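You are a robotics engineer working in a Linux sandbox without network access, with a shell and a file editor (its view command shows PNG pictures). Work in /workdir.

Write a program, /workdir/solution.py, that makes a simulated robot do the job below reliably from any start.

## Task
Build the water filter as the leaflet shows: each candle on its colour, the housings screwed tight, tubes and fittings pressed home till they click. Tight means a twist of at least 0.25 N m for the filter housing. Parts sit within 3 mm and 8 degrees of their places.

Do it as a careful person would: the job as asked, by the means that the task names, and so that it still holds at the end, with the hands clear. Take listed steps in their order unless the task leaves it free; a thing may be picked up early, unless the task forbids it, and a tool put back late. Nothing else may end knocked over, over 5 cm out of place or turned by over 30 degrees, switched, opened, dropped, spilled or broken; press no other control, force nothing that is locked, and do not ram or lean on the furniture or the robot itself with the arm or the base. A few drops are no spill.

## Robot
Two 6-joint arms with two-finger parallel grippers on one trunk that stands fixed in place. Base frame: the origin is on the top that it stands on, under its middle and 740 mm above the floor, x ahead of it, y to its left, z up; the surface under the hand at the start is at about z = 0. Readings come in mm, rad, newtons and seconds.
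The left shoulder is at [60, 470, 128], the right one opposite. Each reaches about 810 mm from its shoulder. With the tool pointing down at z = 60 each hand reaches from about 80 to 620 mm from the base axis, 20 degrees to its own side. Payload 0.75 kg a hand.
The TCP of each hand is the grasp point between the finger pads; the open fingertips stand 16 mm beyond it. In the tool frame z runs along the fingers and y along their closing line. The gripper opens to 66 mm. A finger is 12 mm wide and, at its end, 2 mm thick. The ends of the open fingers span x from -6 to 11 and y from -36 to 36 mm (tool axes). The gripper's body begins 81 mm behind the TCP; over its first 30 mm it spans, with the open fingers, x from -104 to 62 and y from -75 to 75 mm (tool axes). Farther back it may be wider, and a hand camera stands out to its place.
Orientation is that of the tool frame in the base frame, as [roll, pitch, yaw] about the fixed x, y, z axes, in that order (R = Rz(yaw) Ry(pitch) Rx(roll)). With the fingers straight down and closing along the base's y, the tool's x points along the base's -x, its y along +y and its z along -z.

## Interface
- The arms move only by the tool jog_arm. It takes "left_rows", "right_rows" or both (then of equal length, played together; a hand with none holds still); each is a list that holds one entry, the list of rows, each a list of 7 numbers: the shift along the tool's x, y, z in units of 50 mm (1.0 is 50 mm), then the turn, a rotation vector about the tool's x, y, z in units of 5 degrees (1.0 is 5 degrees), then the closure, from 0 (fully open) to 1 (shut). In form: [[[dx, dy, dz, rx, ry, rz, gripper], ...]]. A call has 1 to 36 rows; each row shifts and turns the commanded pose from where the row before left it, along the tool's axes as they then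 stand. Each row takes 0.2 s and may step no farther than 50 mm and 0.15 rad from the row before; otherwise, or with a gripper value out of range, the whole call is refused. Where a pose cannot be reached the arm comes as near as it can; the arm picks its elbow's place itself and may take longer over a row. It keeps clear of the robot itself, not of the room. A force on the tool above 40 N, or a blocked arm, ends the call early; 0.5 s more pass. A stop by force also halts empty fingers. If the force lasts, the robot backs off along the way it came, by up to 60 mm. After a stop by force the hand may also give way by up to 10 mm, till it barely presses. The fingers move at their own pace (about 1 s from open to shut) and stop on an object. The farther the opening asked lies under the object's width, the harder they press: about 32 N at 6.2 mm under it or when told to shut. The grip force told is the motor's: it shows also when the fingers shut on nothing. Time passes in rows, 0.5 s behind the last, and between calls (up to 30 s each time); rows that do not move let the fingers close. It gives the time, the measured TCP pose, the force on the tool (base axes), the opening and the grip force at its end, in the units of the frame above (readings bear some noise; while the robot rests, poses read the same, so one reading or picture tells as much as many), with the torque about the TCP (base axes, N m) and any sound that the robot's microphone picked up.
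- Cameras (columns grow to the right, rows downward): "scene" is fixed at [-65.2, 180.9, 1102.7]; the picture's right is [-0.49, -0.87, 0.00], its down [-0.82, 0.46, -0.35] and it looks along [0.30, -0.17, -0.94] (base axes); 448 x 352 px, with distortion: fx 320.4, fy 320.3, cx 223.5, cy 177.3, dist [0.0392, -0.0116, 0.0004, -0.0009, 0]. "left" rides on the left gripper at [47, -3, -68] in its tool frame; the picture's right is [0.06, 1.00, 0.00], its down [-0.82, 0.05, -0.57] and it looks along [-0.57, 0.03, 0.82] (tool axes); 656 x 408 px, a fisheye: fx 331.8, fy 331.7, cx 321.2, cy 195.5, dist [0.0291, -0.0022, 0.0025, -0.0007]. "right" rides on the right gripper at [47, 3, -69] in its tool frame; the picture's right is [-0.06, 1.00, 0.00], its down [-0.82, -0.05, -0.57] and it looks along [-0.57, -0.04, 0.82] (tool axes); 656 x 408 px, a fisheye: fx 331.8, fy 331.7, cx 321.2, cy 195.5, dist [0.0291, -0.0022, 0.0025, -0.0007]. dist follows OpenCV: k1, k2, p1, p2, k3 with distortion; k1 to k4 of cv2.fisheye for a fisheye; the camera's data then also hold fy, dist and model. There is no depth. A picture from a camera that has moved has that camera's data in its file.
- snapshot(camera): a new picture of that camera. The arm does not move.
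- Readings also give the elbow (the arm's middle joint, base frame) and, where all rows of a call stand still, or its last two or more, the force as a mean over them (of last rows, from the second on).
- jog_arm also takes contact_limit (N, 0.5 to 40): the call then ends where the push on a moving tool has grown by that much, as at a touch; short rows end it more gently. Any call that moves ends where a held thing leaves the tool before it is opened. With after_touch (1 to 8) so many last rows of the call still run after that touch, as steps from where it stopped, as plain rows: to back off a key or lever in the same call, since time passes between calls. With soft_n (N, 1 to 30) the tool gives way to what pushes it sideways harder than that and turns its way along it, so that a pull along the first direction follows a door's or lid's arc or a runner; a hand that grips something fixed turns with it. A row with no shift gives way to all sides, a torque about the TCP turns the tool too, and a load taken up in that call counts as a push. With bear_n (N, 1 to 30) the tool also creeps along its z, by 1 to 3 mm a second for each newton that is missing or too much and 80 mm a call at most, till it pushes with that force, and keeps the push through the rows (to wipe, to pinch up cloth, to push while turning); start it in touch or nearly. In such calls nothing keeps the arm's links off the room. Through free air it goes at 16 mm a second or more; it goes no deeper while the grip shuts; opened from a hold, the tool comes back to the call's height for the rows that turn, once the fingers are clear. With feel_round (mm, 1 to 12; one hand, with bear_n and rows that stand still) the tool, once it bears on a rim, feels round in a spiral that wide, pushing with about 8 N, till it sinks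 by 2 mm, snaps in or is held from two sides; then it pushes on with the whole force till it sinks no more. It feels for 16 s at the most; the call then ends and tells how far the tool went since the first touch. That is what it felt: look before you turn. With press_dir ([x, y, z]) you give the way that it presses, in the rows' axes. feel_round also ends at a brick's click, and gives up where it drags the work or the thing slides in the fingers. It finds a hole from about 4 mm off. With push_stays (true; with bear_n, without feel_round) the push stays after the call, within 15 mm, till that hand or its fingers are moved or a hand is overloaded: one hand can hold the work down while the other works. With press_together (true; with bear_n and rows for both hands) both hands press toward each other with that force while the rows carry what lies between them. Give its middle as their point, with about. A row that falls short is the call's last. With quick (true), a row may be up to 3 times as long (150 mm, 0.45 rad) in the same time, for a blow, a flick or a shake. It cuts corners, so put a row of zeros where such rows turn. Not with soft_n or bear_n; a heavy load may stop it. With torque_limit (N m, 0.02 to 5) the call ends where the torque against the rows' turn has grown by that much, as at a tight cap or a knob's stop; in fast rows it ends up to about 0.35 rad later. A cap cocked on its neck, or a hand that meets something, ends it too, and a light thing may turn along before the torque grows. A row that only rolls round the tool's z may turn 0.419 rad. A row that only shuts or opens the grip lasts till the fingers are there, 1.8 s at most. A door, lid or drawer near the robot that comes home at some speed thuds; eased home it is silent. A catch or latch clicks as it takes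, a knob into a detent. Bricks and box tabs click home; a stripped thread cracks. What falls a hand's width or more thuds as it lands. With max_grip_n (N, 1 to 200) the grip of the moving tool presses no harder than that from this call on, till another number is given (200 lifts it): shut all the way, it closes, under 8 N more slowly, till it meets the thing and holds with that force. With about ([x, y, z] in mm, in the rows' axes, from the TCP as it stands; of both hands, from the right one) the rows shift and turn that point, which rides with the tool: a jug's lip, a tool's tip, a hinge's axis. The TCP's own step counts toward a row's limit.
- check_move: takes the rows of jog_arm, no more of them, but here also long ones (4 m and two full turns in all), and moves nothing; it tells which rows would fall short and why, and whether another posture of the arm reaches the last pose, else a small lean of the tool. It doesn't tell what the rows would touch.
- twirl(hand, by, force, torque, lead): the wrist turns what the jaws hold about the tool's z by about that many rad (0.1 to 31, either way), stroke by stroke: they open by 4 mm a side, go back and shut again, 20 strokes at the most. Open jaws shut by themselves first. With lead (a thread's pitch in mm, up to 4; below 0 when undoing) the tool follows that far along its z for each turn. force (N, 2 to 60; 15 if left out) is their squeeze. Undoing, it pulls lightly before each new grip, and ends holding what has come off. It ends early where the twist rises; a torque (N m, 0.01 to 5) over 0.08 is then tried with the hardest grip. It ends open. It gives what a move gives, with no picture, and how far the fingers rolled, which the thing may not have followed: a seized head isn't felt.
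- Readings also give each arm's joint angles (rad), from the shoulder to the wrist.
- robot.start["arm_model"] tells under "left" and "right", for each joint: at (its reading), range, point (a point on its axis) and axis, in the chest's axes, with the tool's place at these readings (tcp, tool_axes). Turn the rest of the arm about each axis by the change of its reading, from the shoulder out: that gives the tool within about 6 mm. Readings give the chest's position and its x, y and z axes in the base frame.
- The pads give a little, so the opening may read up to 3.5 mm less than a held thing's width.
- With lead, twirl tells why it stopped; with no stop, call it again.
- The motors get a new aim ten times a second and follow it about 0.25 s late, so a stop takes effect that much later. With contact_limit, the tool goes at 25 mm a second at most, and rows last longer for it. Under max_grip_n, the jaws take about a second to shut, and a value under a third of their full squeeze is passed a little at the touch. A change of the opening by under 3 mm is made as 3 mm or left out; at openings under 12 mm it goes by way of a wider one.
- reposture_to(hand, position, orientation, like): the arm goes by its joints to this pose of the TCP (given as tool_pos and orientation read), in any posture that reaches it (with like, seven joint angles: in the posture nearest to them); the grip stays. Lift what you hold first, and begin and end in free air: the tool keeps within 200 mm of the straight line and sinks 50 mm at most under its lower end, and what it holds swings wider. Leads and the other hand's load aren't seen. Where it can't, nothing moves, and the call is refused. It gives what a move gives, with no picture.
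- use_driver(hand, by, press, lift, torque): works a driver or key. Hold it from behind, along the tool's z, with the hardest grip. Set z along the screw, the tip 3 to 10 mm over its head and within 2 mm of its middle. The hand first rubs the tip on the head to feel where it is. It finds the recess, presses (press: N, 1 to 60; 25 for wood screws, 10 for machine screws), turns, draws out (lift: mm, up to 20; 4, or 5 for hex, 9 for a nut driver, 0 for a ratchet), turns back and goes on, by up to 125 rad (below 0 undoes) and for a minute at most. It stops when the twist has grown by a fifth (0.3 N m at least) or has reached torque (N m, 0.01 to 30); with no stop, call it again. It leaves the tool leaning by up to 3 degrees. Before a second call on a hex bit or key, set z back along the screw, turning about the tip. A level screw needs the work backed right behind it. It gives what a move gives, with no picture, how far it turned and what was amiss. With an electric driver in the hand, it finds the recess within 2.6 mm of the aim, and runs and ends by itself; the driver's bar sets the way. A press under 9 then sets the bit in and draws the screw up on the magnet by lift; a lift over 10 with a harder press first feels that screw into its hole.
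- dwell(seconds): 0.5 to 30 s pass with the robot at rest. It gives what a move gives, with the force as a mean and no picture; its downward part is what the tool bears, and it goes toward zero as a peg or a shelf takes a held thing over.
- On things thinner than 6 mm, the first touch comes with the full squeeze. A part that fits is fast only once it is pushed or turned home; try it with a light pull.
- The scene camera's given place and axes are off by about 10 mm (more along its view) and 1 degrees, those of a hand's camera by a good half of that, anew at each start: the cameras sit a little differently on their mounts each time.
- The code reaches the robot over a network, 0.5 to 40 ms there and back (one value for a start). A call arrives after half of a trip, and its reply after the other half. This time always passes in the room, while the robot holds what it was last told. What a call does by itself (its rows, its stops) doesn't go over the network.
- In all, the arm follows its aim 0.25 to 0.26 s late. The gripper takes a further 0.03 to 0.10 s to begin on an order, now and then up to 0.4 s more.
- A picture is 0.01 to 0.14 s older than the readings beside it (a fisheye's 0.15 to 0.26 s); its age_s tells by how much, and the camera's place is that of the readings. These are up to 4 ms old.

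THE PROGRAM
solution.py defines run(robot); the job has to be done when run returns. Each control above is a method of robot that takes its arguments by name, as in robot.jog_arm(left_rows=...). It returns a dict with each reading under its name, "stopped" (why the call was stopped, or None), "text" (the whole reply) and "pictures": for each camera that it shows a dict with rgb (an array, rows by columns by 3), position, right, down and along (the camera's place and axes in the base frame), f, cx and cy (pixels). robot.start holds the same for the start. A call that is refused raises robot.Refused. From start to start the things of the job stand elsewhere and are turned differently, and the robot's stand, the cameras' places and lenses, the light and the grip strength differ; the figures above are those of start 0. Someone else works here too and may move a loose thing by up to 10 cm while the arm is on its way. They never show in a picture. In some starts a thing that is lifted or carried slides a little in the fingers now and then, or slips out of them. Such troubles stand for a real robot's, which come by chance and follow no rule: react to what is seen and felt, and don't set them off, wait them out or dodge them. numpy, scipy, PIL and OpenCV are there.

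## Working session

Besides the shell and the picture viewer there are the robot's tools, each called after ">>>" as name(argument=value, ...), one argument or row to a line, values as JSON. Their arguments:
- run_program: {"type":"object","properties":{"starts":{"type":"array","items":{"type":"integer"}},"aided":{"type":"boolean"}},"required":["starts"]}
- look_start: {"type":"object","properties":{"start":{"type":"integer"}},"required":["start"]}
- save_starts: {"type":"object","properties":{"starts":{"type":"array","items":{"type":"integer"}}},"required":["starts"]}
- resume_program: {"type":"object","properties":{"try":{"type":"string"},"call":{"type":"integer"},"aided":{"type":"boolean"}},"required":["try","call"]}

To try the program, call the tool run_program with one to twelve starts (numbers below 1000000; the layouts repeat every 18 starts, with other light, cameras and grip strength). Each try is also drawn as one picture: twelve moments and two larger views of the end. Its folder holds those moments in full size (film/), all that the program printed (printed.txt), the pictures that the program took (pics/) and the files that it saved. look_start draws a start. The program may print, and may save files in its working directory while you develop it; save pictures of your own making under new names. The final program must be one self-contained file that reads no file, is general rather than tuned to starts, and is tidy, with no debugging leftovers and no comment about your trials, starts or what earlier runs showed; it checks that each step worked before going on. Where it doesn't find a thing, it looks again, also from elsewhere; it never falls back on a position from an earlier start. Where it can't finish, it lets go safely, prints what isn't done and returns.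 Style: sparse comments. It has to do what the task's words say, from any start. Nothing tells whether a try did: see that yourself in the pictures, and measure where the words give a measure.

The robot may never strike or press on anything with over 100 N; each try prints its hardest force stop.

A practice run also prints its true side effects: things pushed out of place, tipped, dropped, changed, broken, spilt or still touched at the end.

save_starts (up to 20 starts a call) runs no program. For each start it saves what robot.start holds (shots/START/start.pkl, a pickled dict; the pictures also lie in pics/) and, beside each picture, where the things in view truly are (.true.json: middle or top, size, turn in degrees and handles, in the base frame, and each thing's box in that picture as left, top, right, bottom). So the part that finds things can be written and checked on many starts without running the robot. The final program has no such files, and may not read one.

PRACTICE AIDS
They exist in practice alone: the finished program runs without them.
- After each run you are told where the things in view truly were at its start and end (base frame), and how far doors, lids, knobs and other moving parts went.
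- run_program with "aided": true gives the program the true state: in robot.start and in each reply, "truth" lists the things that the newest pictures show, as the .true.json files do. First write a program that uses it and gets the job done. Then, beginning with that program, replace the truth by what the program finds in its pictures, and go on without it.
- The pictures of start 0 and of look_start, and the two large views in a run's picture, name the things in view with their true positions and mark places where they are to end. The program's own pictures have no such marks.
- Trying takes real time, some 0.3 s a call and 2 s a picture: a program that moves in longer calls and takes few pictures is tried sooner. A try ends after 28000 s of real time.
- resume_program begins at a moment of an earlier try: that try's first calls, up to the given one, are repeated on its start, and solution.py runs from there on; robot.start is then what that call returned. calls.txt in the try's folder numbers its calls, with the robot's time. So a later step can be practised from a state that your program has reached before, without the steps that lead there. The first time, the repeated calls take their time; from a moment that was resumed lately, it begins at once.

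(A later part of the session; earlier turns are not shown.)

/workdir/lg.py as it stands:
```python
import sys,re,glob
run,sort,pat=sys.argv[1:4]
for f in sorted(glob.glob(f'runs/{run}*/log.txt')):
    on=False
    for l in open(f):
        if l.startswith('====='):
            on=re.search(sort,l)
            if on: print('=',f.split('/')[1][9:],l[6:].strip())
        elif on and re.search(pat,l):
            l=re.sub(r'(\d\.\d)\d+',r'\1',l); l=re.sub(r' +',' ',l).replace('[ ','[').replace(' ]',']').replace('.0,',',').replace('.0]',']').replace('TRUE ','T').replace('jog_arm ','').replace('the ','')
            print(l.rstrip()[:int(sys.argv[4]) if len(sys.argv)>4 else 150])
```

View /workdir/start0/pics/000_scene.png

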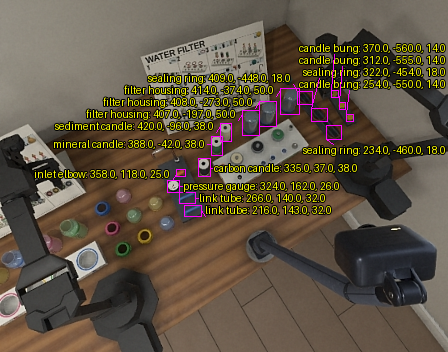

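```bash
cd /workdir && python3 lg.py 025 'bung' '^ (in|felt|seen|AFTER|TROUBLE)' 110 | head -70; python3 lg.py 025_start2[13] 'candle|tube|gauge|elbow|knob' '^ (in|felt|seen|AFTER|TROUBLE)' 110 | head -80
```

```text
= 21 bung right 317 340.8
 in [-0.1 0.4 5.4 -0.0 -0.5 -0.3] [1. 4.1 8.3]
 felt [0.4 -0.5 -0.4 -0.1 -0.9 -0.6] [1.2 8.4 10.9]
 seen [0.4 -0.5 -0.2 -0.1 -1.0 -0.6] T[278, -116] z[111, 128] tilt 0 yaw -17.0
 AFTER bung 349 [0.6 -0.0 -0.5 -0.4 -0.0 -0.3] 70 70 T[278, -116] z[111, 128] tilt 0 yaw -17.0
= 21 bung right 350 400.7
 in [1.2 -0.2 5.6 0.5 -0.3 -0.1] [1.8 2.4 12.3]
 felt [1.0 3.2 1.3 0.1 -0.4 -0.5] [-2.5 -7.5 11.7]
 seen [1.2 3.8 0.7 0.9 -0.9 -0.5] T[277, -204] z[112, 132] tilt 5 yaw -93.0
 in [2.5 2.7 10.7 1.2 -0.9 -0.1] [3.1 0.9 21.8]
 felt [2.7 4.2 8.1 0.0 -0.8 -2.2] [2.5 -2.8 13.4]
 seen [2.6 4.3 9.7 -0.3 -0.6 -2.2] T[277, -204] z[122, 142] tilt 6 yaw -92.0
 in [1.8 -0.6 10.7 0.3 -0.5 -0] [2.1 1. 17.5]
 felt [1.7 0.0 10.4 0.0 -0.7 -0] [2.7 5.5 11.6]
 seen [1.6 -0.5 11.0 -0.1 -0.6 0] T[277, -208] z[123, 142] tilt 3 yaw -88.0
 in [1.6 -0.8 11. 0.7 -0.4 -0] [2.9 3. 19.5]
 felt [0.9 -0.9 10.9 0.2 -0.3 -0.4] [0.5 0.4 8.8]
 seen [0.8 -1.0 11.2 0.6 -0.4 -0.4] T[276, -208] z[123, 142] tilt 3 yaw -85.0
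 TROUBLE 426 bung does not go in T[273, -210] z[127, 146] tilt 4 yaw -85.0
 in [-0.1 -0.1 11.2 0.6 -0.5 -0] [2.9 2.7 23.7]
 felt [-0.6 -1.5 11.5 -0.4 -0.3 -0.1] [-3.2 -1.7 7.9]
 seen [-0.5 -1.5 11.7 0.2 -0.7 -0.1] T[274, -209] z[123, 142] tilt 4 yaw -79.0
 in [1.2 -0.1 11.7 0.4 -0.5 0.1] [0.9 2.8 20.9]
 felt [1.3 -0.6 11.7 0.1 -0.0 0.2] [0.5 3.5 12.]
 seen [1.5 -0.6 11.5 0.8 -0.3 0.3] T[276, -208] z[123, 142] tilt 4 yaw -78.0
 in [0.0 0.2 11.6 0.0 -0.1 0.2] [2.4 2.2 25.2]
 felt [0.8 0.0 11.8 -0.4 0.1 0.2] [1.5 6.6 12.4]
 seen [0.9 0.0 12.0 0.1 -0.1 0.2] T[276, -207] z[123, 143] tilt 5 yaw -78.0
 in [2.9 4.3 11.7 1.4 -1.1 0] [3.1 4.7 29.6]
 felt [1.9 4.6 11.9 0.9 0.0 1.6] [5. 6.5 9.]
 seen [2. 4.5 11.4 0.7 0.1 1.6] T[277, -204] z[122, 144] tilt 8 yaw -75.0
 TROUBLE 478 bung does not go in T[274, -205] z[128, 150] tilt 9 yaw -75.0
 in [0.7 -0.3 11.7 0.4 -0.3 -0] [1.6 -0.1 28.6]
 felt [0.7 -0.6 11.6 0.0 0.4 0.5] [2.5 6.9 13.]
 seen [0.6 -1.0 11.8 0.2 0.4 0.7] T[275, -209] z[122, 144] tilt 7 yaw -76.0
 in [0.6 1.1 11.7 0.8 -0.8 0.1] [1.5 3.2 24.2]
 felt [0.1 0.7 11.6 0.1 -0.6 -1.2] [4.6 6.4 11.2]
 seen [0.1 0.5 11.7 -0.1 -0.5 -1.2] T[275, -207] z[123, 143] tilt 7 yaw -78.0
 in [2.3 2.9 11.8 1.3 -0.9 -0.1] [3.5 2.1 29.1]
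 felt [1.9 1.8 12.0 0.1 -0.2 -0.1] [-2.2 -0.4 9.1]
 seen [1.8 1.8 11.7 -0. -0.1 -0.1] T[277, -206] z[122, 144] tilt 8 yaw -77.0
 in [-0.4 -0.5 11.4 0.5 -0.8 0] [0.6 3.6 25.]
 felt [-1. -0.4 11.5 0.0 0.3 0.4] [4.8 5.1 10.]
 seen [-0.9 -0.5 11.6 0.1 0.2 0.5] T[274, -208] z[123, 144] tilt 7 yaw -76.0
 TROUBLE 538 bung does not go in T[271, -209] z[128, 150] tilt 8 yaw -76.0
= 21 bung right 542 753.8
 in [-0.6 0.5 3.1 0.3 0.1 0] [1. 2.5 8.3]
 seen [-0.5 0.8 2.6 0.9 -0.1 0.1] T[273, -296] z[114, 132] tilt 1 yaw -107.0
 AFTER bung 582 [-0.0 0.9 -0.6 -0.5 -0.4 0] 48 48 T[274, -296] z[111, 128] tilt 0 yaw -107.0
= 23 bung right 292 316.4
 in [-2.8 -0.3 5.8 -0.2 0.8 -0] [2.1 3. 8.9]
 felt [1.3 1.9 0.5 -0.5 2.2 0.3] [5.9 9.7 12.3]
 seen [1.7 1.9 0.5 -0.0 1.9 0.3] T[317, -67] z[111, 130] tilt 3 yaw 172.0
 AFTER bung 330 [-0.4 0.8 0.2 -0.6 -0.4 -0] 59 59 T[317, -64] z[111, 129] tilt 3 yaw 169.0
= 23 bung right 331 375.1
 in [0.1 1.4 6.3 0.7 0.3 0.5] [4.7 3.3 6.9]
 felt [-0.7 -0.3 0.2 1.6 1.1 0.6] [-2.6 -7.2 9.]
 seen [-0.7 -0.0 0.5 2.3 0.7 0.6] T[324, -154] z[111, 129] tilt 1 yaw -129.0
 AFTER bung 367 [0.1 1.6 -0.7 -0.3 -0.2 -0.3] 47 48 T[326, -153] z[111, 128] tilt 0 yaw -128.0
= 23 bung right 368 433.7
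 in [0.1 1.3 5.5 0.3 0.1 -0] [-1.4 -1.1 8.3]
 felt [-1.6 -0.4 1.3 1.4 -0.5 -1.6] [-0.2 -2.7 10.8]
 seen [-1.6 -0.4 1.1 1.0 -0.3 -1.6] T[331, -244] z[112, 129] tilt 1 yaw -99.0
 AFTER bung 405 [-0.2 0.3 -0.0 0.0 -0.0 0.2] 42 42 T[333, -243] z[111, 128] tilt 1 yaw -98.0
= 24 bung right 284 296.6
 in [-1.9 1.1 4.3 0.4 0.4 -0.2] [4.2 2.2 7.3]
 felt [-2.3 -0.9 0.2 0.6 1.2 -0.3] [-3.7 -8.6 9.3]
 seen [-2.4 -0.7 0.4 0.7 1.0 -0.3] T[292, -78] z[111, 129] tilt 2 yaw -138.0
 AFTER bung 322 [-0.6 0.7 -0.6 0.1 -0.4 -0.1] 62 70 T[294, -78] z[111, 128] tilt 0 yaw -137.0
= 24 bung right 323 351.7
= 21 cream candle right 173 187.8
 in [0.7 1.0 5.4 0.4 -0.3 0.1] [-0.6 -0.4 1.7]
 seen [0.5 0.8 5.4 0.3 -0.1 0.1] T[277, -116] z[49, 124] tilt 0 yaw -61.0
 AFTER candle 207 [-2.0 -1.3 0.9 -1.2 1.6 -0.] 81 131 T[277, -116] z[44, 119] tilt 0 yaw -61.0
= 21 black candle right 208 224.7
 in [0.5 0.5 5.1 0.1 -0.1 0] [-0.3 1.1 3.1]
 seen [0.1 -0.0 5.0 -0.4 0.2 0] T[276, -206] z[49, 124] tilt 1 yaw -100.0
 AFTER candle 248 [0.4 -0.1 0.3 0.7 -0.3 -0] 103 119 T[275, -207] z[44, 119] tilt 0 yaw -100.0
= 21 green candle right 249 265.2
 in [-0.3 -0.4 3.2 -0.0 -0.0 -0] [-0.2 1.3 3.1]
 seen [-0.3 -0.4 3.1 -0.0 0.0 -0] T[273, -297] z[47, 122] tilt 0 yaw -71.0
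 AFTER candle 289 [-0.5 -0.4 0.6 0.3 -0.2 0] 117 136 T[273, -297] z[44, 119] tilt 0 yaw -72.0
= 21 tube right 840 1188.7
 in [7.0 1.7 17.5 0.7 -1.3 -0.2] [2.7 -6.9 14.2]
 felt [7.9 2.8 13.1 1.7 -1.5 -0.9] [4.5 0.6 12.8]
 seen [7.9 2.8 13.1 1.7 -1.5 -0.9] T[207, -253] z[47, 102] tilt 14 yaw -92.0
 in [2.6 1.6 13.1 0.5 -0.3 -0.3] [-1.9 -0.2 9.5]
 seen [2.6 1.6 13.1 0.5 -0.3 -0.3] T[202, -253] z[47, 103] tilt 17 yaw -90.0
 AFTER tube 889 [2.6 -2.9 -1.4 3.1 -4.4 1.4] 11 72 T[203, -272] z[30, 40] tilt 90 yaw -82.0
 TROUBLE 889 tube is not in its place T[203, -272] z[30, 40] tilt 90 yaw -82.0
 TROUBLE 915 tube is not where it was T[203, -272] z[30, 40] tilt 90 yaw -82.0
 TROUBLE 1005 no tube is found T[211, 109] z[5, 60] tilt 0 yaw -88.0
= 21 tube right 1008 1422.3
 in [1.3 1.1 12.0 0.2 -0.3 -0.1] [-0.1 0.4 4.1]
 seen [1.3 1.2 11.6 0.4 -0.1 -0.3] T[209, -163] z[41, 96] tilt 2 yaw -91.0
 AFTER tube 1044 [0.4 1.7 -1.0 -0.7 -0.6 0.7] 53 78 T[208, -163] z[30, 85] tilt 0 yaw -91.0 snap
= 21 gauge left 1045 1459.7
 in [-0.2 -0.0 16.1 -0.4 -0.1 -0.2] [1.8 -3.2 2.9]
 felt [1.2 -2.1 -0.4 -1.3 -0.0 -1.7] [-1.3 4.5 -0.5]
 seen [0.0 0.1 -0.2 2.4 1.8 -1.7] T[211, -87] z[29, 73] tilt 2 yaw -94.0
 AFTER gauge 1081 [-0.3 0.4 -0.5 1.1 0.7 0] 113 113 T[210, -87] z[30, 72] tilt 0 yaw -94.0 snap
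= 21 elbow left 1111 1541.6
 TROUBLE 1168 no elbow is found T[304, 96] z[3, 47] tilt 6 yaw -91.0
 TROUBLE 1211 no elbow is found T[304, 96] z[3, 47] tilt 6 yaw -91.0
 in [-0.6 -1.4 15.0 -0.3 0.0 0.2] [0.8 -3.5 7.7]
 felt [-0.2 3.5 -1.9 -3.4 -1.9 1.5] [-0.5 2.1 2.2]
 seen [-0.2 3.5 -1.9 -3.4 -1.9 1.5] T[278, -53] z[30, 73] tilt 4 yaw -95.0
 AFTER elbow 1287 [1.1 2.9 0.9 3.0 -1.6 0.4] 41 120 T[278, -54] z[31, 72] tilt 0 yaw -91.0
 TROUBLE 1287 elbow is not in its place T[278, -54] z[31, 72] tilt 0 yaw -91.0
= 21 knob right 1532 2142.2
 in [-0.3 -0.4 2.1 -0.3 0.3 0.4] [-0.8 -0.3 3.3]
 seen [-0.2 -0.3 2.1 -0.1 0.2 0.4]
 AFTER knob 1567 [-0.0 -0.1 1.2 0.3 -0.3 0.] 54 70
= 23 cream candle right 176 193.8
 in [-0.7 -0.2 6.0 0.1 0.3 0.1] [0.5 2.5 4.]
 seen [-0.6 -0.3 6.0 0.0 0.2 0.1] T[316, -65] z[50, 125] tilt 0 yaw -97.0
 AFTER candle 209 [0.2 -0.2 1.3 0.3 -0.3 -0] 109 135 T[317, -64] z[44, 119] tilt 0 yaw -97.0
= 23 black candle right 210 229.4
 TROUBLE 222 there is no clear way for right arm T[427, 80] z[15, 90] tilt 1 yaw -58.0
 in [-0.1 0.0 5. 0.2 0.0 -0.4] [-1.9 0.5 1.6]
 seen [-0.2 -0.1 5.0 0.1 0.1 -0.4] T[325, -154] z[49, 124] tilt 1 yaw -54.0
 AFTER candle 245 [0.4 1. 0.1 0.7 -0.4 -0] 94 105 T[325, -153] z[44, 119] tilt 0 yaw -53.0
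= 23 green candle right 246 270.2
 in [-0.0 0.5 4.6 0.3 0.0 -0.3] [0.8 1.6 3.7]
 seen [-0.0 0.5 4.7 0.3 0.1 -0.3] T[334, -243] z[48, 124] tilt 0 yaw -78.0
 AFTER candle 286 [0.3 0.3 0.3 0.2 -0.3 -0] 100 118 T[334, -243] z[44, 119] tilt 0 yaw -78.0
= 23 tube right 668 901.3
 in [4.3 2.2 16.0 0.6 -0.6 -0.3] [1. 0.4 9.3]
 felt [0.7 4.2 -2.6 1.4 -1.1 -0.9] [-0.5 -1.8 4.2]
 seen [0.3 5.3 -1.6 2.3 -0.8 -0.9] T[262, -205] z[30, 87] tilt 2 yaw -85.0
 in [0.6 1.6 11.9 0.4 -0.0 -0.2] [1.4 1.1 4.4]
 seen [0.1 2.7 12.7 1.2 0.3 -0.2] T[263, -206] z[44, 99] tilt 1 yaw -84.0
 AFTER tube 724 [0.1 -0.7 -1.0 0.3 0.0 0.8] 38 59 T[263, -206] z[30, 85] tilt 0 yaw -84.0 snap
= 23 tube left 725 968.3
 in [2.6 -2.6 18.6 -0.8 -0.0 0.4] [-0.2 0.7 3.1]
 felt [1.2 -2.8 -1.4 -1.1 0.1 0.7] [-1.1 -0.5 2.3]
 seen [0.9 -3.1 -0.7 -0.7 0.4 0.8] T[254, -117] z[30, 86] tilt 2 yaw -84.0
 AFTER tube 763 [0.6 -1.7 -1.5 0.4 -0.4 0.6] 55 84 T[254, -116] z[30, 85] tilt 0 yaw -83.0 snap
= 23 gauge left 764 1025.3
 in [3.1 -2.3 18.0 -0.8 -0.3 0.4] [1.4 -3.4 8.]
 felt [-0.6 0.5 4.8 -2.3 -0.9 0.2] [-0.8 1. -0.4]
 seen [-0.1 -0.2 5.6 -4.0 -2.3 0] T[245, -40] z[33, 80] tilt 6 yaw -86.0
 AFTER gauge 805 [-0.2 0.4 -0.4 1.1 0.8 -0.] 113 114 T[246, -41] z[30, 72] tilt 0 yaw -86.0 snap
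= 23 elbow left 815 1089.4
 TROUBLE 825 hand does not get to elbow T[425, 159] z[4, 47] tilt 4 yaw -87.0
 TROUBLE 837 hand does not get to elbow T[432, 157] z[5, 49] tilt 5 yaw -85.0
 TROUBLE 848 elbow is not where it was T[440, 157] z[10, 55] tilt 9 yaw -88.0
= 23 knob right 1090 1481.6
 in [-0.0 4.3 9.4 0.9 0.4 -0.3] [-0.7 -1. 19.4]
 felt [-1.3 -3.4 6.5 0.6 -0.1 -1.6] [2.5 -2.2 3.9]
```

```bash
cd /workdir && python3 lg.py 025 'ring' '^ (AFTER|TROUBLE)' 110 | grep -v '^=' | head -50; python3 lg.py 025_start2[34] 'ring' '^ (hook|plan|hand|width)' 110 | head -40
```

```text
 AFTER ring 96 [0.4 -0.2 8.5 14.6 0.9 0.1] 76 88 T[275, -113] z[31, 50] tilt 15 yaw -43.0
 AFTER ring 113 [0.0 0.0 0.2 -0.6 -0.0 -0] 48 69 T[276, -113] z[30, 34] tilt 0 yaw -43.0
 AFTER ring 142 [0.7 0.4 0.2 -0.8 0.1 0.2] 49 69 T[275, -204] z[30, 34] tilt 0 yaw -41.0
 AFTER ring 172 [0.5 0.1 0.0 -0.5 0.1 0.2] 48 68 T[274, -297] z[30, 34] tilt 0 yaw -48.0
 AFTER ring 90 [-0.4 -0.6 0.3 1.0 -0.1 0.] 50 69 T[318, -61] z[30, 34] tilt 0 yaw -55.0
 AFTER ring 120 [-0.5 0.0 7.3 -0.6 8.8 -0] 74 81 T[327, -150] z[33, 46] tilt 9 yaw -24.0
 AFTER ring 138 [-0.1 0.8 0.1 0.4 1.0 -0] 54 67 T[324, -154] z[30, 34] tilt 0 yaw -25.0
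 AFTER ring 175 [-0.1 -0.4 0.1 0.9 -0.6 0.] 53 70 T[334, -243] z[30, 34] tilt 0 yaw -40.0
 AFTER ring 97 [-0.3 -0.2 0.1 1.0 -0.2 -0.] 48 70 T[294, -78] z[30, 34] tilt 0 yaw -56.0
 AFTER ring 126 [-0.7 -0.3 0.1 1.1 -0.5 0.] 51 69 T[302, -168] z[30, 34] tilt 0 yaw -27.0
 AFTER ring 157 [-0.4 -0.5 -0.1 1.3 -0.7 0] 50 69 T[310, -258] z[30, 34] tilt 0 yaw -36.0
 AFTER ring 95 [-0.1 -0.1 8.0 -11.5 0.3 -0] 74 85 T[308, -99] z[32, 48] tilt 12 yaw -61.0
 AFTER ring 111 [-0.5 -0.0 9.2 0.8 -11.5 0.1] 100 120 T[308, -100] z[31, 50] tilt 14 yaw -59.0
 AFTER ring 129 [-0.2 -0.2 8.6 -2.4 -13.8 -0.3] 93 97 T[305, -101] z[31, 51] tilt 14 yaw -58.0
 AFTER ring 162 [0.0 0.3 8.4 -15.8 4.9 -0.1] 79 86 T[306, -195] z[28, 53] tilt 17 yaw -60.0
 AFTER ring 180 [0.0 -0.0 -0.0 0.1 0.6 -0.] 52 68 T[306, -197] z[30, 34] tilt 0 yaw -58.0
 AFTER ring 205 [0.8 -0.8 9.1 9.6 16.3 0.2] 68 84 T[307, -287] z[28, 54] tilt 19 yaw -80.0
 AFTER ring 221 [-0.2 -0.5 -0.0 2.1 -0.3 0] 47 68 T[304, -287] z[30, 34] tilt 0 yaw -78.0
 AFTER ring 99 [-0.4 -0.3 8.5 13.4 -5.9 -0] 71 90 T[314, -70] z[28, 53] tilt 17 yaw -53.0
 AFTER ring 117 [-0.2 -0.2 8.5 15.3 -5.5 0] 82 97 T[314, -71] z[28, 53] tilt 17 yaw -53.0
 AFTER ring 135 [-0.3 -0.2 9. 16.0 -5.9 0] 89 98 T[314, -71] z[28, 54] tilt 18 yaw -53.0
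 AFTER ring 171 [0.1 0.3 8.8 -12.4 12.7 -0] 73 82 T[319, -159] z[27, 55] tilt 18 yaw -68.0
 AFTER ring 185 [-0.1 0.2 8.9 -7.1 -6.2 -0.1] 104 120 T[319, -161] z[30, 52] tilt 14 yaw -68.0
 AFTER ring 197 [-0.2 0.0 -0.3 1.4 -1.7 -0] 52 66 T[319, -160] z[30, 34] tilt 0 yaw -66.0
 AFTER ring 229 [-0.3 -0.6 0.0 0.9 0.1 0.] 52 69 T[324, -251] z[30, 34] tilt 0 yaw -72.0
 AFTER ring 94 [0.6 0.3 0.0 -1.1 -0.3 -0] 50 69 T[296, -75] z[30, 34] tilt 0 yaw -55.0
 AFTER ring 123 [-0.1 -0.7 8.7 17.1 -5.1 -0] 80 88 T[305, -169] z[28, 54] tilt 18 yaw -55.0
 AFTER ring 134 [0.0 -0.3 8.1 14.7 -6.5 -0] 86 97 T[305, -170] z[28, 53] tilt 17 yaw -55.0
 AFTER ring 152 [0.0 -0.4 8.2 15.0 -6.4 -0] 87 99 T[305, -170] z[28, 53] tilt 17 yaw -55.0
 AFTER ring 184 [-0.0 -0.7 8.8 17.0 -6.8 -0.2] 80 88 T[311, -260] z[29, 53] tilt 19 yaw -69.0
 AFTER ring 197 [0.4 -0.0 0.2 -0.3 -0.4 -0.2] 51 68 T[312, -262] z[30, 34] tilt 0 yaw -70.0
= 23 ring right 61 71.6
 plan ('right', 0, 30, 0, 0, (3.7, 26.1), 0, 2.1)
 width 3.4 13.2
 hand 77 [0.0 -0.3 -0.6 -0.3 0.0 -0.2] 59 61
 hook 82 [-3.4 2.6 17.0 -6.4 0.2 -0.1] [-0.0 -1. 0.] [-2.6 -6.5 -1.2]
 hook 84 [0.0 2.9 12.5 -6.6 -0.1 -0] [-0.0 -1. 0.] [-6.3 -9.6 0.5]
 hook 85 [-0.3 -0.4 11.8 -6.1 0.7 0] [-0.0 -1. 0.] [-7.6 -9.9 -0.8]
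= 23 ring right 91 103.5
 plan ('right', -30, 30, 0, 0, (3.7, 26.1), 5.1, 2.1)
 width 4.0 14.1
 hand 107 [0.3 -0.3 0.2 -0.2 0.0 -1.5] 61 61
 hook 112 [1.5 3.1 19.4 -5.3 3.2 0] [-0.5 -0.8 0.] [4.4 5.1 -2.8]
 hook 113 [2.4 2.1 13.2 -5.6 3.5 0] [-0.5 -0.8 0.] [-2.7 -4.2 1.8]
 hook 115 [-0.1 -0.4 12.9 -4.8 3.0 0.1] [-0.5 -0.8 0.] [4.3 8.1 0.5]
= 23 ring right 139 156.5
 plan ('right', -15, 30, 0, 0, (3.7, 26.1), 0, 2.0)
 width 4.0 14.5
 hand 161 [-0.1 -0.2 0.2 0.3 0.4 0.5] 61 61
 hook 164 [0.3 2.8 18.6 -6.2 1.1 0.2] [-0.2 -0.9 0.] [6.8 6.5 -1.2]
 hook 166 [0.6 2.4 10.8 -6.3 1.7 -0.2] [-0.2 -0.9 0.] [-4.2 -3.5 6.6]
 hook 170 [-0.3 -0.8 10.0 -5.7 1.8 0.1] [-0.2 -0.9 0.] [-4.7 2.3 4.8]
= 24 ring right 61 69.2
 plan ('right', 0, 30, 0, 0, (3.7, 26.1), 0, 2.1)
 width 3.5 13.6
 hand 81 [-0.1 -0.3 0.2 -0.3 0.2 0.4] 66 66
 hook 86 [0.8 2.7 16.7 -6.3 -0.5 -0.4] [0. -1. 0.] [0.2 -1.4 -5.1]
 hook 88 [0.0 3.7 11.8 -6.5 -0.3 0.4] [0. -1. 0.] [1.2 2. 6.3]
 hook 92 [0.0 -0.9 10.3 -6.3 -0.0 -0.2] [0. -1. 0.] [2. 7.8 1.1]
= 24 ring right 98 104.7
 plan ('right', -30, 30, 0, 0, (3.7, 26.1), 0.1, 2.1)
 width 3.8 13.6
 hand 114 [-0.2 -0.2 -0.0 0.3 0.5 0.9] 65 65
 hook 118 [1.2 2.7 18.2 -5.0 3.1 -0.4] [-0.4 -0.8 0.] [2.7 3. -2.8]
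 hook 119 [0.7 2.0 12.6 -5.4 2.4 0.2] [-0.4 -0.8 0.] [2.1 2.2 2.3]
 hook 121 [-0.3 -0.3 12.5 -5.3 2.8 -0.1] [-0.4 -0.8 0.] [-3.9 -4.7 0.]
= 24 ring right 127 136.9
 plan ('right', -15, 30, 0, 0, (3.7, 26.1), 0, 2.0)
 width 4.0 14.4
 hand 145 [-0.1 -0.4 -1.0 -1.6 0.5 0.4] 64 65
 hook 146 [1.1 2.7 20.8 -5.8 1.4 0.2] [-0.2 -0.9 0.] [1.1 -0.3 3.4]
```

```bash
cd /workdir && python3 lg.py 025 'housing' '^ (AFTER|TROUBLE|in )' 110 | grep -v '^=' | head -50; grep -h -B8 -A6 "left the tool" runs/025*/log.txt | cut -c1-170 | head -50; python3 lg.py 025_start24 'housing' '.' 130 | head -42
```

```text
 in [0.0 0.6 11.3 0.2 -0.4 -0.2] [-0.2 2.1 7.7]
 AFTER housing 663 [-0.2 0.1 0.3 0.2 0.2 1] 125 145 T[276, -117] z[34, 134] tilt 0 yaw -85.0
 in [-0.1 0.2 8.8 0.0 0.0 0] [1.4 2.1 12.9]
 AFTER housing 750 [-0.4 0.1 0.6 -0.0 0.3 -0.3] 128 145 T[275, -208] z[34, 134] tilt 0 yaw -44.0
 in [0.7 0.2 9.9 0.1 -0.2 -0.2] [-4.6 -1.9 9.9]
 AFTER housing 839 [-0.5 0.0 -0.1 0.1 0.8 0.4] 116 146 T[272, -299] z[34, 134] tilt 0 yaw -46.0
 in [0.8 1.1 8.5 0.2 0.0 0.3] [-0.3 -0.8 3.1]
 AFTER housing 497 [-0.3 0.1 0.0 -0.0 0.5 -0.3] 125 141 T[315, -64] z[34, 134] tilt 0 yaw -92.0
 in [0.3 0.0 9.8 -0.1 -0.1 -0.1] [3.1 4.8 11.]
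 AFTER housing 579 [-0.6 0.3 -0.8 0.1 1.4 0.8] 107 141 T[324, -153] z[34, 134] tilt 0 yaw -65.0
 in [0.6 2.8 11.0 0.1 -0.4 0.3] [0.8 1.9 6.5]
 AFTER housing 667 [-0.3 0.2 -0.3 0.3 0.8 0.6] 116 142 T[334, -243] z[34, 134] tilt 0 yaw -57.0
 in [0.6 0.8 9.7 0.1 -0.3 -0.6] [1.7 -0.8 3.4]
 AFTER housing 478 [-0.4 -0.0 0.3 -0.0 0.6 -0.3] 121 146 T[293, -78] z[34, 134] tilt 0 yaw -75.0
 in [0.5 0.9 10. 0.1 -0.0 0] [-1.1 0.6 8.4]
 AFTER housing 563 [-0.2 0.0 0.4 -0.1 0.3 -1.3] 135 146 T[301, -169] z[34, 134] tilt 0 yaw -72.0
 in [1.1 0.0 9.9 0.0 -0.7 0.1] [6.9 5. 3.6]
 AFTER housing 639 [-0.0 -0.2 0.1 -0.3 0.2 -0.3] 119 146 T[309, -259] z[34, 134] tilt 0 yaw -50.0
 in [4.5 0.1 13.6 0.5 -1.1 -0.2] [1. 3.3 8.8]
 AFTER housing 554 [-0.3 0.0 0.5 0.2 0.6 -0.3] 129 146 T[308, -107] z[34, 134] tilt 0 yaw 138.0
 in [0.3 0.2 10.1 -0.1 -0.2 0.3] [0.3 1.1 12.3]
 AFTER housing 631 [-0.3 -0.1 0.6 -0.2 0.4 0] 134 145 T[305, -198] z[34, 134] tilt 0 yaw -101.0
 in [0.9 0.3 10.2 0.2 -0.5 0.1] [0.2 -0.1 14.1]
 AFTER housing 711 [-0.8 -0.0 -0.5 0.1 0.8 -0.8] 123 144 T[299, -289] z[34, 134] tilt 0 yaw -73.0
 in [0.9 0.6 9.9 0.0 -0.4 0.2] [1.1 3.5 10.7]
 AFTER housing 860 [-0.2 0.3 0.1 0.2 0.4 -0.3] 128 142 T[315, -71] z[34, 134] tilt 0 yaw -56.0
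 in [0.5 -0.0 9.4 0.0 -0.2 0.2] [3.4 2.2 10.6]
 AFTER housing 936 [-0.7 0.0 -1.4 0.2 1.2 -0] 117 144 T[319, -161] z[34, 134] tilt 0 yaw -70.0
 in [0.5 -0.3 10.2 -0.1 -0.0 -0.2] [0.7 -1. 6.6]
 AFTER housing 1031 [-0.3 0.0 -0.4 0.1 0.4 1.2] 127 143 T[324, -252] z[34, 134] tilt 0 yaw 157.0
 in [0.8 0.2 10.4 0.2 -0.2 0.1] [-1.5 -0.2 0.6]
 AFTER housing 535 [-0.6 -0.1 -0.2 -0.3 1.2 0.4] 120 145 T[299, -82] z[34, 134] tilt 0 yaw -81.0
 in [2.8 2.1 14.2 1.0 -0.3 0.1] [-1.6 -2.4 12.9]
 TROUBLE 566 housing does not get down to its thread T[307, -173] z[46, 149] tilt 2 yaw -107.0
 in [0.9 2.2 14.5 0.4 -0.6 0.5] [-0.1 3.7 14.7]
 TROUBLE 585 housing does not get down to its thread T[305, -171] z[47, 148] tilt 1 yaw -107.0
 in [-0.0 0. 9.8 0.5 0.0 -0.4] [-1.3 -1.2 5.1]
 AFTER housing 652 [-0.5 -0.2 0.0 -0.4 0.7 0] 122 144 T[305, -172] z[34, 134] tilt 0 yaw -113.0
 in [0.5 0.0 9.9 0. -0.3 0] [-0.3 1.1 8.]
 AFTER housing 735 [-0.6 0.3 -0.1 0.4 0.5 1.2] 118 144 T[311, -262] z[34, 134] tilt 0 yaw -50.0
 track 1085 [-0.95 -3.8   0.06 -0.03  0.91  0.57] 55 81
 track 1088 [ 0.15 -1.16 -0.07  0.03  0.24  0.32] 36 68
 at [-0.49  0.68 -2.17  0.14 -0.12  0.39]
 width 5.6 32.9
 hand 1099 [ 0.17  0.37  0.33 -0.5  -0.75  0.19] 17 48
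 head [-0.04  0.83  0.42 -0.   -0.    0.21] 37 71
 over 1104 [-0.41  0.23 21.99 -0.09 -0.32 -0.08]
 in [ 0.01 -1.61 16.12 -0.36 -0.08  0.11] [  6.  -14.7   4.2]
   #1106 t=1538 jog_arm stopped in row 5 (left hand): the held thing left the tool ['the left tool went since the first touch: [0.2, 0.7, -13.0]']
 felt [ 1.28 -4.07  3.47 -1.52 -0.23  0.15] [-3.8 10.1 -4.1]
FAILED pass_spout () the spout is not in the fingers
STATE 1111
===== elbow left 1111 1541.6
 not seen 1114 [309.26  82.83]
 not seen 1117 [229.26  82.83]
--
 AFTER candle 308 [-0.23 -0.63  0.34  0.51 -0.31 -0.01] 103 123 TRUE [319.0, -161.0] z[44.0, 119.0] tilt 0 yaw -100.0 
STATE 309
===== green candle right 309 311.0
 plan ('right', 60, 30, 10, 0, (3.75, 0), 1.2, 0.0)
 track 315 [-0.41  1.02 -0.34 -0.01  0.03 -0.  ] 128 137
 track 318 [-0.5   0.27 -0.41 -0.08  0.16 -0.  ] 104 137
 at [ 0.04  0.18 -0.29 -0.4   0.17 -0.22]
 width 37.0 33.4
   #322 t=326 jog_arm stopped in row 5 (right hand): the held thing left the tool []
 TROUBLE 322 the right arm met something on its way TRUE [373.0, 64.0] z[-5.0, 43.0] tilt 90 yaw 83.0
 not seen 327 [396.29 -49.04]
 not seen 330 [316.29 -49.04]
 not seen 333 [476.29 -49.04]
 not seen 336 [396.29  30.96]
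 not seen 339 [ 396.29 -129.04]
--
 track 848 [ 1.29 -7.33 -0.07 -0.    0.25  2.89] 53 87
 track 851 [ 1.69  0.9   0.14  0.02 -0.05  0.31] 26 75
 at [-0.84  0.45  0.69 -0.02  0.05 -0.16]
 width 4.6 30.1
 hand 861 [-0.04  0.04 -0.58  0.13  1.69  0.14] 9 47
 head [-1.07  0.98 -0.01  0.04  0.01  0.14] 69 92
 over 869 [ 1.79  0.72 21.14 -0.06 -0.76 -0.16]
 in [-1.44 -3.49 16.17 -0.84  0.18 -0.1 ] [ 2.5 -7.8  6.5]
   #871 t=1131 jog_arm stopped in row 4 (left hand): the held thing left the tool ['the left tool went since the first touch: [-0.7, 1.4, -5.4]']
 felt [-1.54 -3.11 10.57 -0.84  0.18 -0.1 ] [ 0.2 -1.5  0.3]
FAILED pass_spout () the spout is not in the fingers
STATE 876
===== elbow left 876 1134.5
 plan ('left', -90, -90, 20, 0, (3.75, 0), 0.5, 273.6)
 track 882 [ 1.83  2.88  0.46 -0.03  0.06  0.47] 57 120
= 24 housing right 400 463.0
 plan ('right', 45, 60, 8, 0, (1, 0), 0.1, 0.4)
 track 406 [0.2 1.2 -0.9 0.0 -0.1 0.] 94 151
 track 409 [-0.1 -0.2 -0.0 -0.1 -0.0 0.] 99 147
 at [-0.8 0.4 -0.5 -0.3 0.1 -0.1]
 width 53.0 32.3
 hand 416 [-0.7 0.1 -0.1 -0.2 -0.0 0] 81 123
 head [0.2 -0.6 -0.0 0.0 0. -0] 27 56
 hand 421 [-0.1 0.1 0.6 -0.2 -0.4 0] 75 123
 head [-0.0 0.0 -0.1 -0. 0.0 -0] 26 53
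 over 422 [-0.4 0.2 13.1 0.1 0.0 0.1] [1.6 3.7 1.8]
 in [0.6 0.8 9.7 0.1 -0.3 -0.6] [1.7 -0.8 3.4]
 turn 430 137 [-0.5 0.3 4.1 0.0 0.5 137.2] [6.5 8.6 -0.3] [-0.1 0.2 0.1] T[295, -78] z[42, 142] tilt 0 yaw 152.0
 turn 434 274 [0.9 -0.9 -1.9 -0.4 -0.3 136.7] [-2. 0.1 -1.8] [-0.5 -0.0 0.1] T[297, -79] z[41, 142] tilt 0 yaw 15.0
 turn 440 411 [0.4 -0.9 3.4 0.6 -0.3 136.8] [1.4 0.7 -0.7] [-0.4 0.1 0.1] T[296, -78] z[40, 140] tilt 0 yaw -122.0
 turn 447 547 [-0.1 -0.3 0.2 -0.0 0.2 137.1] [0.6 2.1 -0.1] [0.1 0.1 0.1] T[295, -78] z[38, 138] tilt 0 yaw 100.0
 turn 452 684 [-0.2 0.3 0.4 -0.5 0.3 136.1] [-0.8 0.3 -0.1] [0.6 0.0 0.1] T[294, -78] z[37, 137] tilt 0 yaw -38.0
 turn 458 821 [-0.0 -0.0 -0.0 -0.9 0.6 136.7] [0.1 -3. 1.6] [0.4 0.1 0.1] T[294, -78] z[36, 136] tilt 0 yaw -175.0
 turn 463 957 [-1.8 2.4 1.2 0.2 -0.0 135.8] [2.7 4.4 -0.3] [-0.4 -0.1 0.1] T[293, -79] z[35, 135] tilt 0 yaw 49.0
 #470 t=576 stopped in row 28 (right hand): torque grew by amount asked []
 turn 470 1081 [-1.2 1.8 2.1 -0.8 0.2 123.7] [-0.9 0.7 1.6] [-0.3 -0.0 -0.4] T[293, -78] z[34, 134] tilt 0 yaw -75.0
 tight [-1.2 1.8 2.1 -0.8 0.2 123.7] [-0.2 0.0 0] T[293, -78] z[34, 134] tilt 0 yaw -75.0
 tight [-1.2 1.8 2.1 -0.8 0.2 123.7] [-0.2 0.0 0.4] T[293, -78] z[34, 134] tilt 0 yaw -75.0
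 tight [-1.2 1.8 2.1 -0.8 0.2 123.7] [-0.1 0.1 0.6] T[293, -78] z[34, 134] tilt 0 yaw -75.0
 head [-1.6 -0.4 0.2 -0.0 0.0 0.3] 118 149
 AFTER housing 478 [-0.4 -0.0 0.3 -0.0 0.6 -0.3] 121 146 T[293, -78] z[34, 134] tilt 0 yaw -75.0
STATE 479
= 24 housing right 479 585.2
 plan ('right', 30, 45, 0, 0, (1, 0), 0, 0.1)
 track 485 [-0.0 0.9 -1.1 -0.0 -0.0 -0.] 97 146
 track 488 [0.4 0.0 -0.6 -0.0 0.0 0.] 110 147
 at [0.2 -0.1 0.4 0.1 0.3 -0.2]
 width 53.5 32.7
 hand 495 [0.9 0.1 0.3 -0.2 0.0 -0] 77 115
 head [1.1 -0.7 -0.0 0.0 -0. -0.1] 102 148
 hand 503 [0.2 -0.1 -0.1 0.0 0.3 0] 87 114
 head [0.8 -0.1 0.3 -0.0 -0.0 -0.2] 86 117
 over 508 [-0.0 -0.1 16.1 -0.1 -0.3 0] [2.2 3.1 2.]
 in [0.5 0.9 10. 0.1 -0.0 0] [-1.1 0.6 8.4]
 turn 514 137 [-0.7 0.1 1.6 -0.3 -0.7 136.1] [4.2 6.2 -0.4] [-0.5 0.0 0.1] T[301, -168] z[42, 142] tilt 0 yaw 158.0
 turn 520 274 [-0.0 -0.5 1.0 0.3 -0.4 136.8] [-1.1 -3. -0.1] [-0.6 0.2 0.1] T[301, -168] z[41, 141] tilt 0 yaw 21.0
 turn 525 411 [-0.7 -0.2 0.3 0.7 -0.1 135.6] [-1.7 -1.3 0.] [-0.6 0.3 0.1] T[301, -168] z[40, 140] tilt 0 yaw -116.0
```

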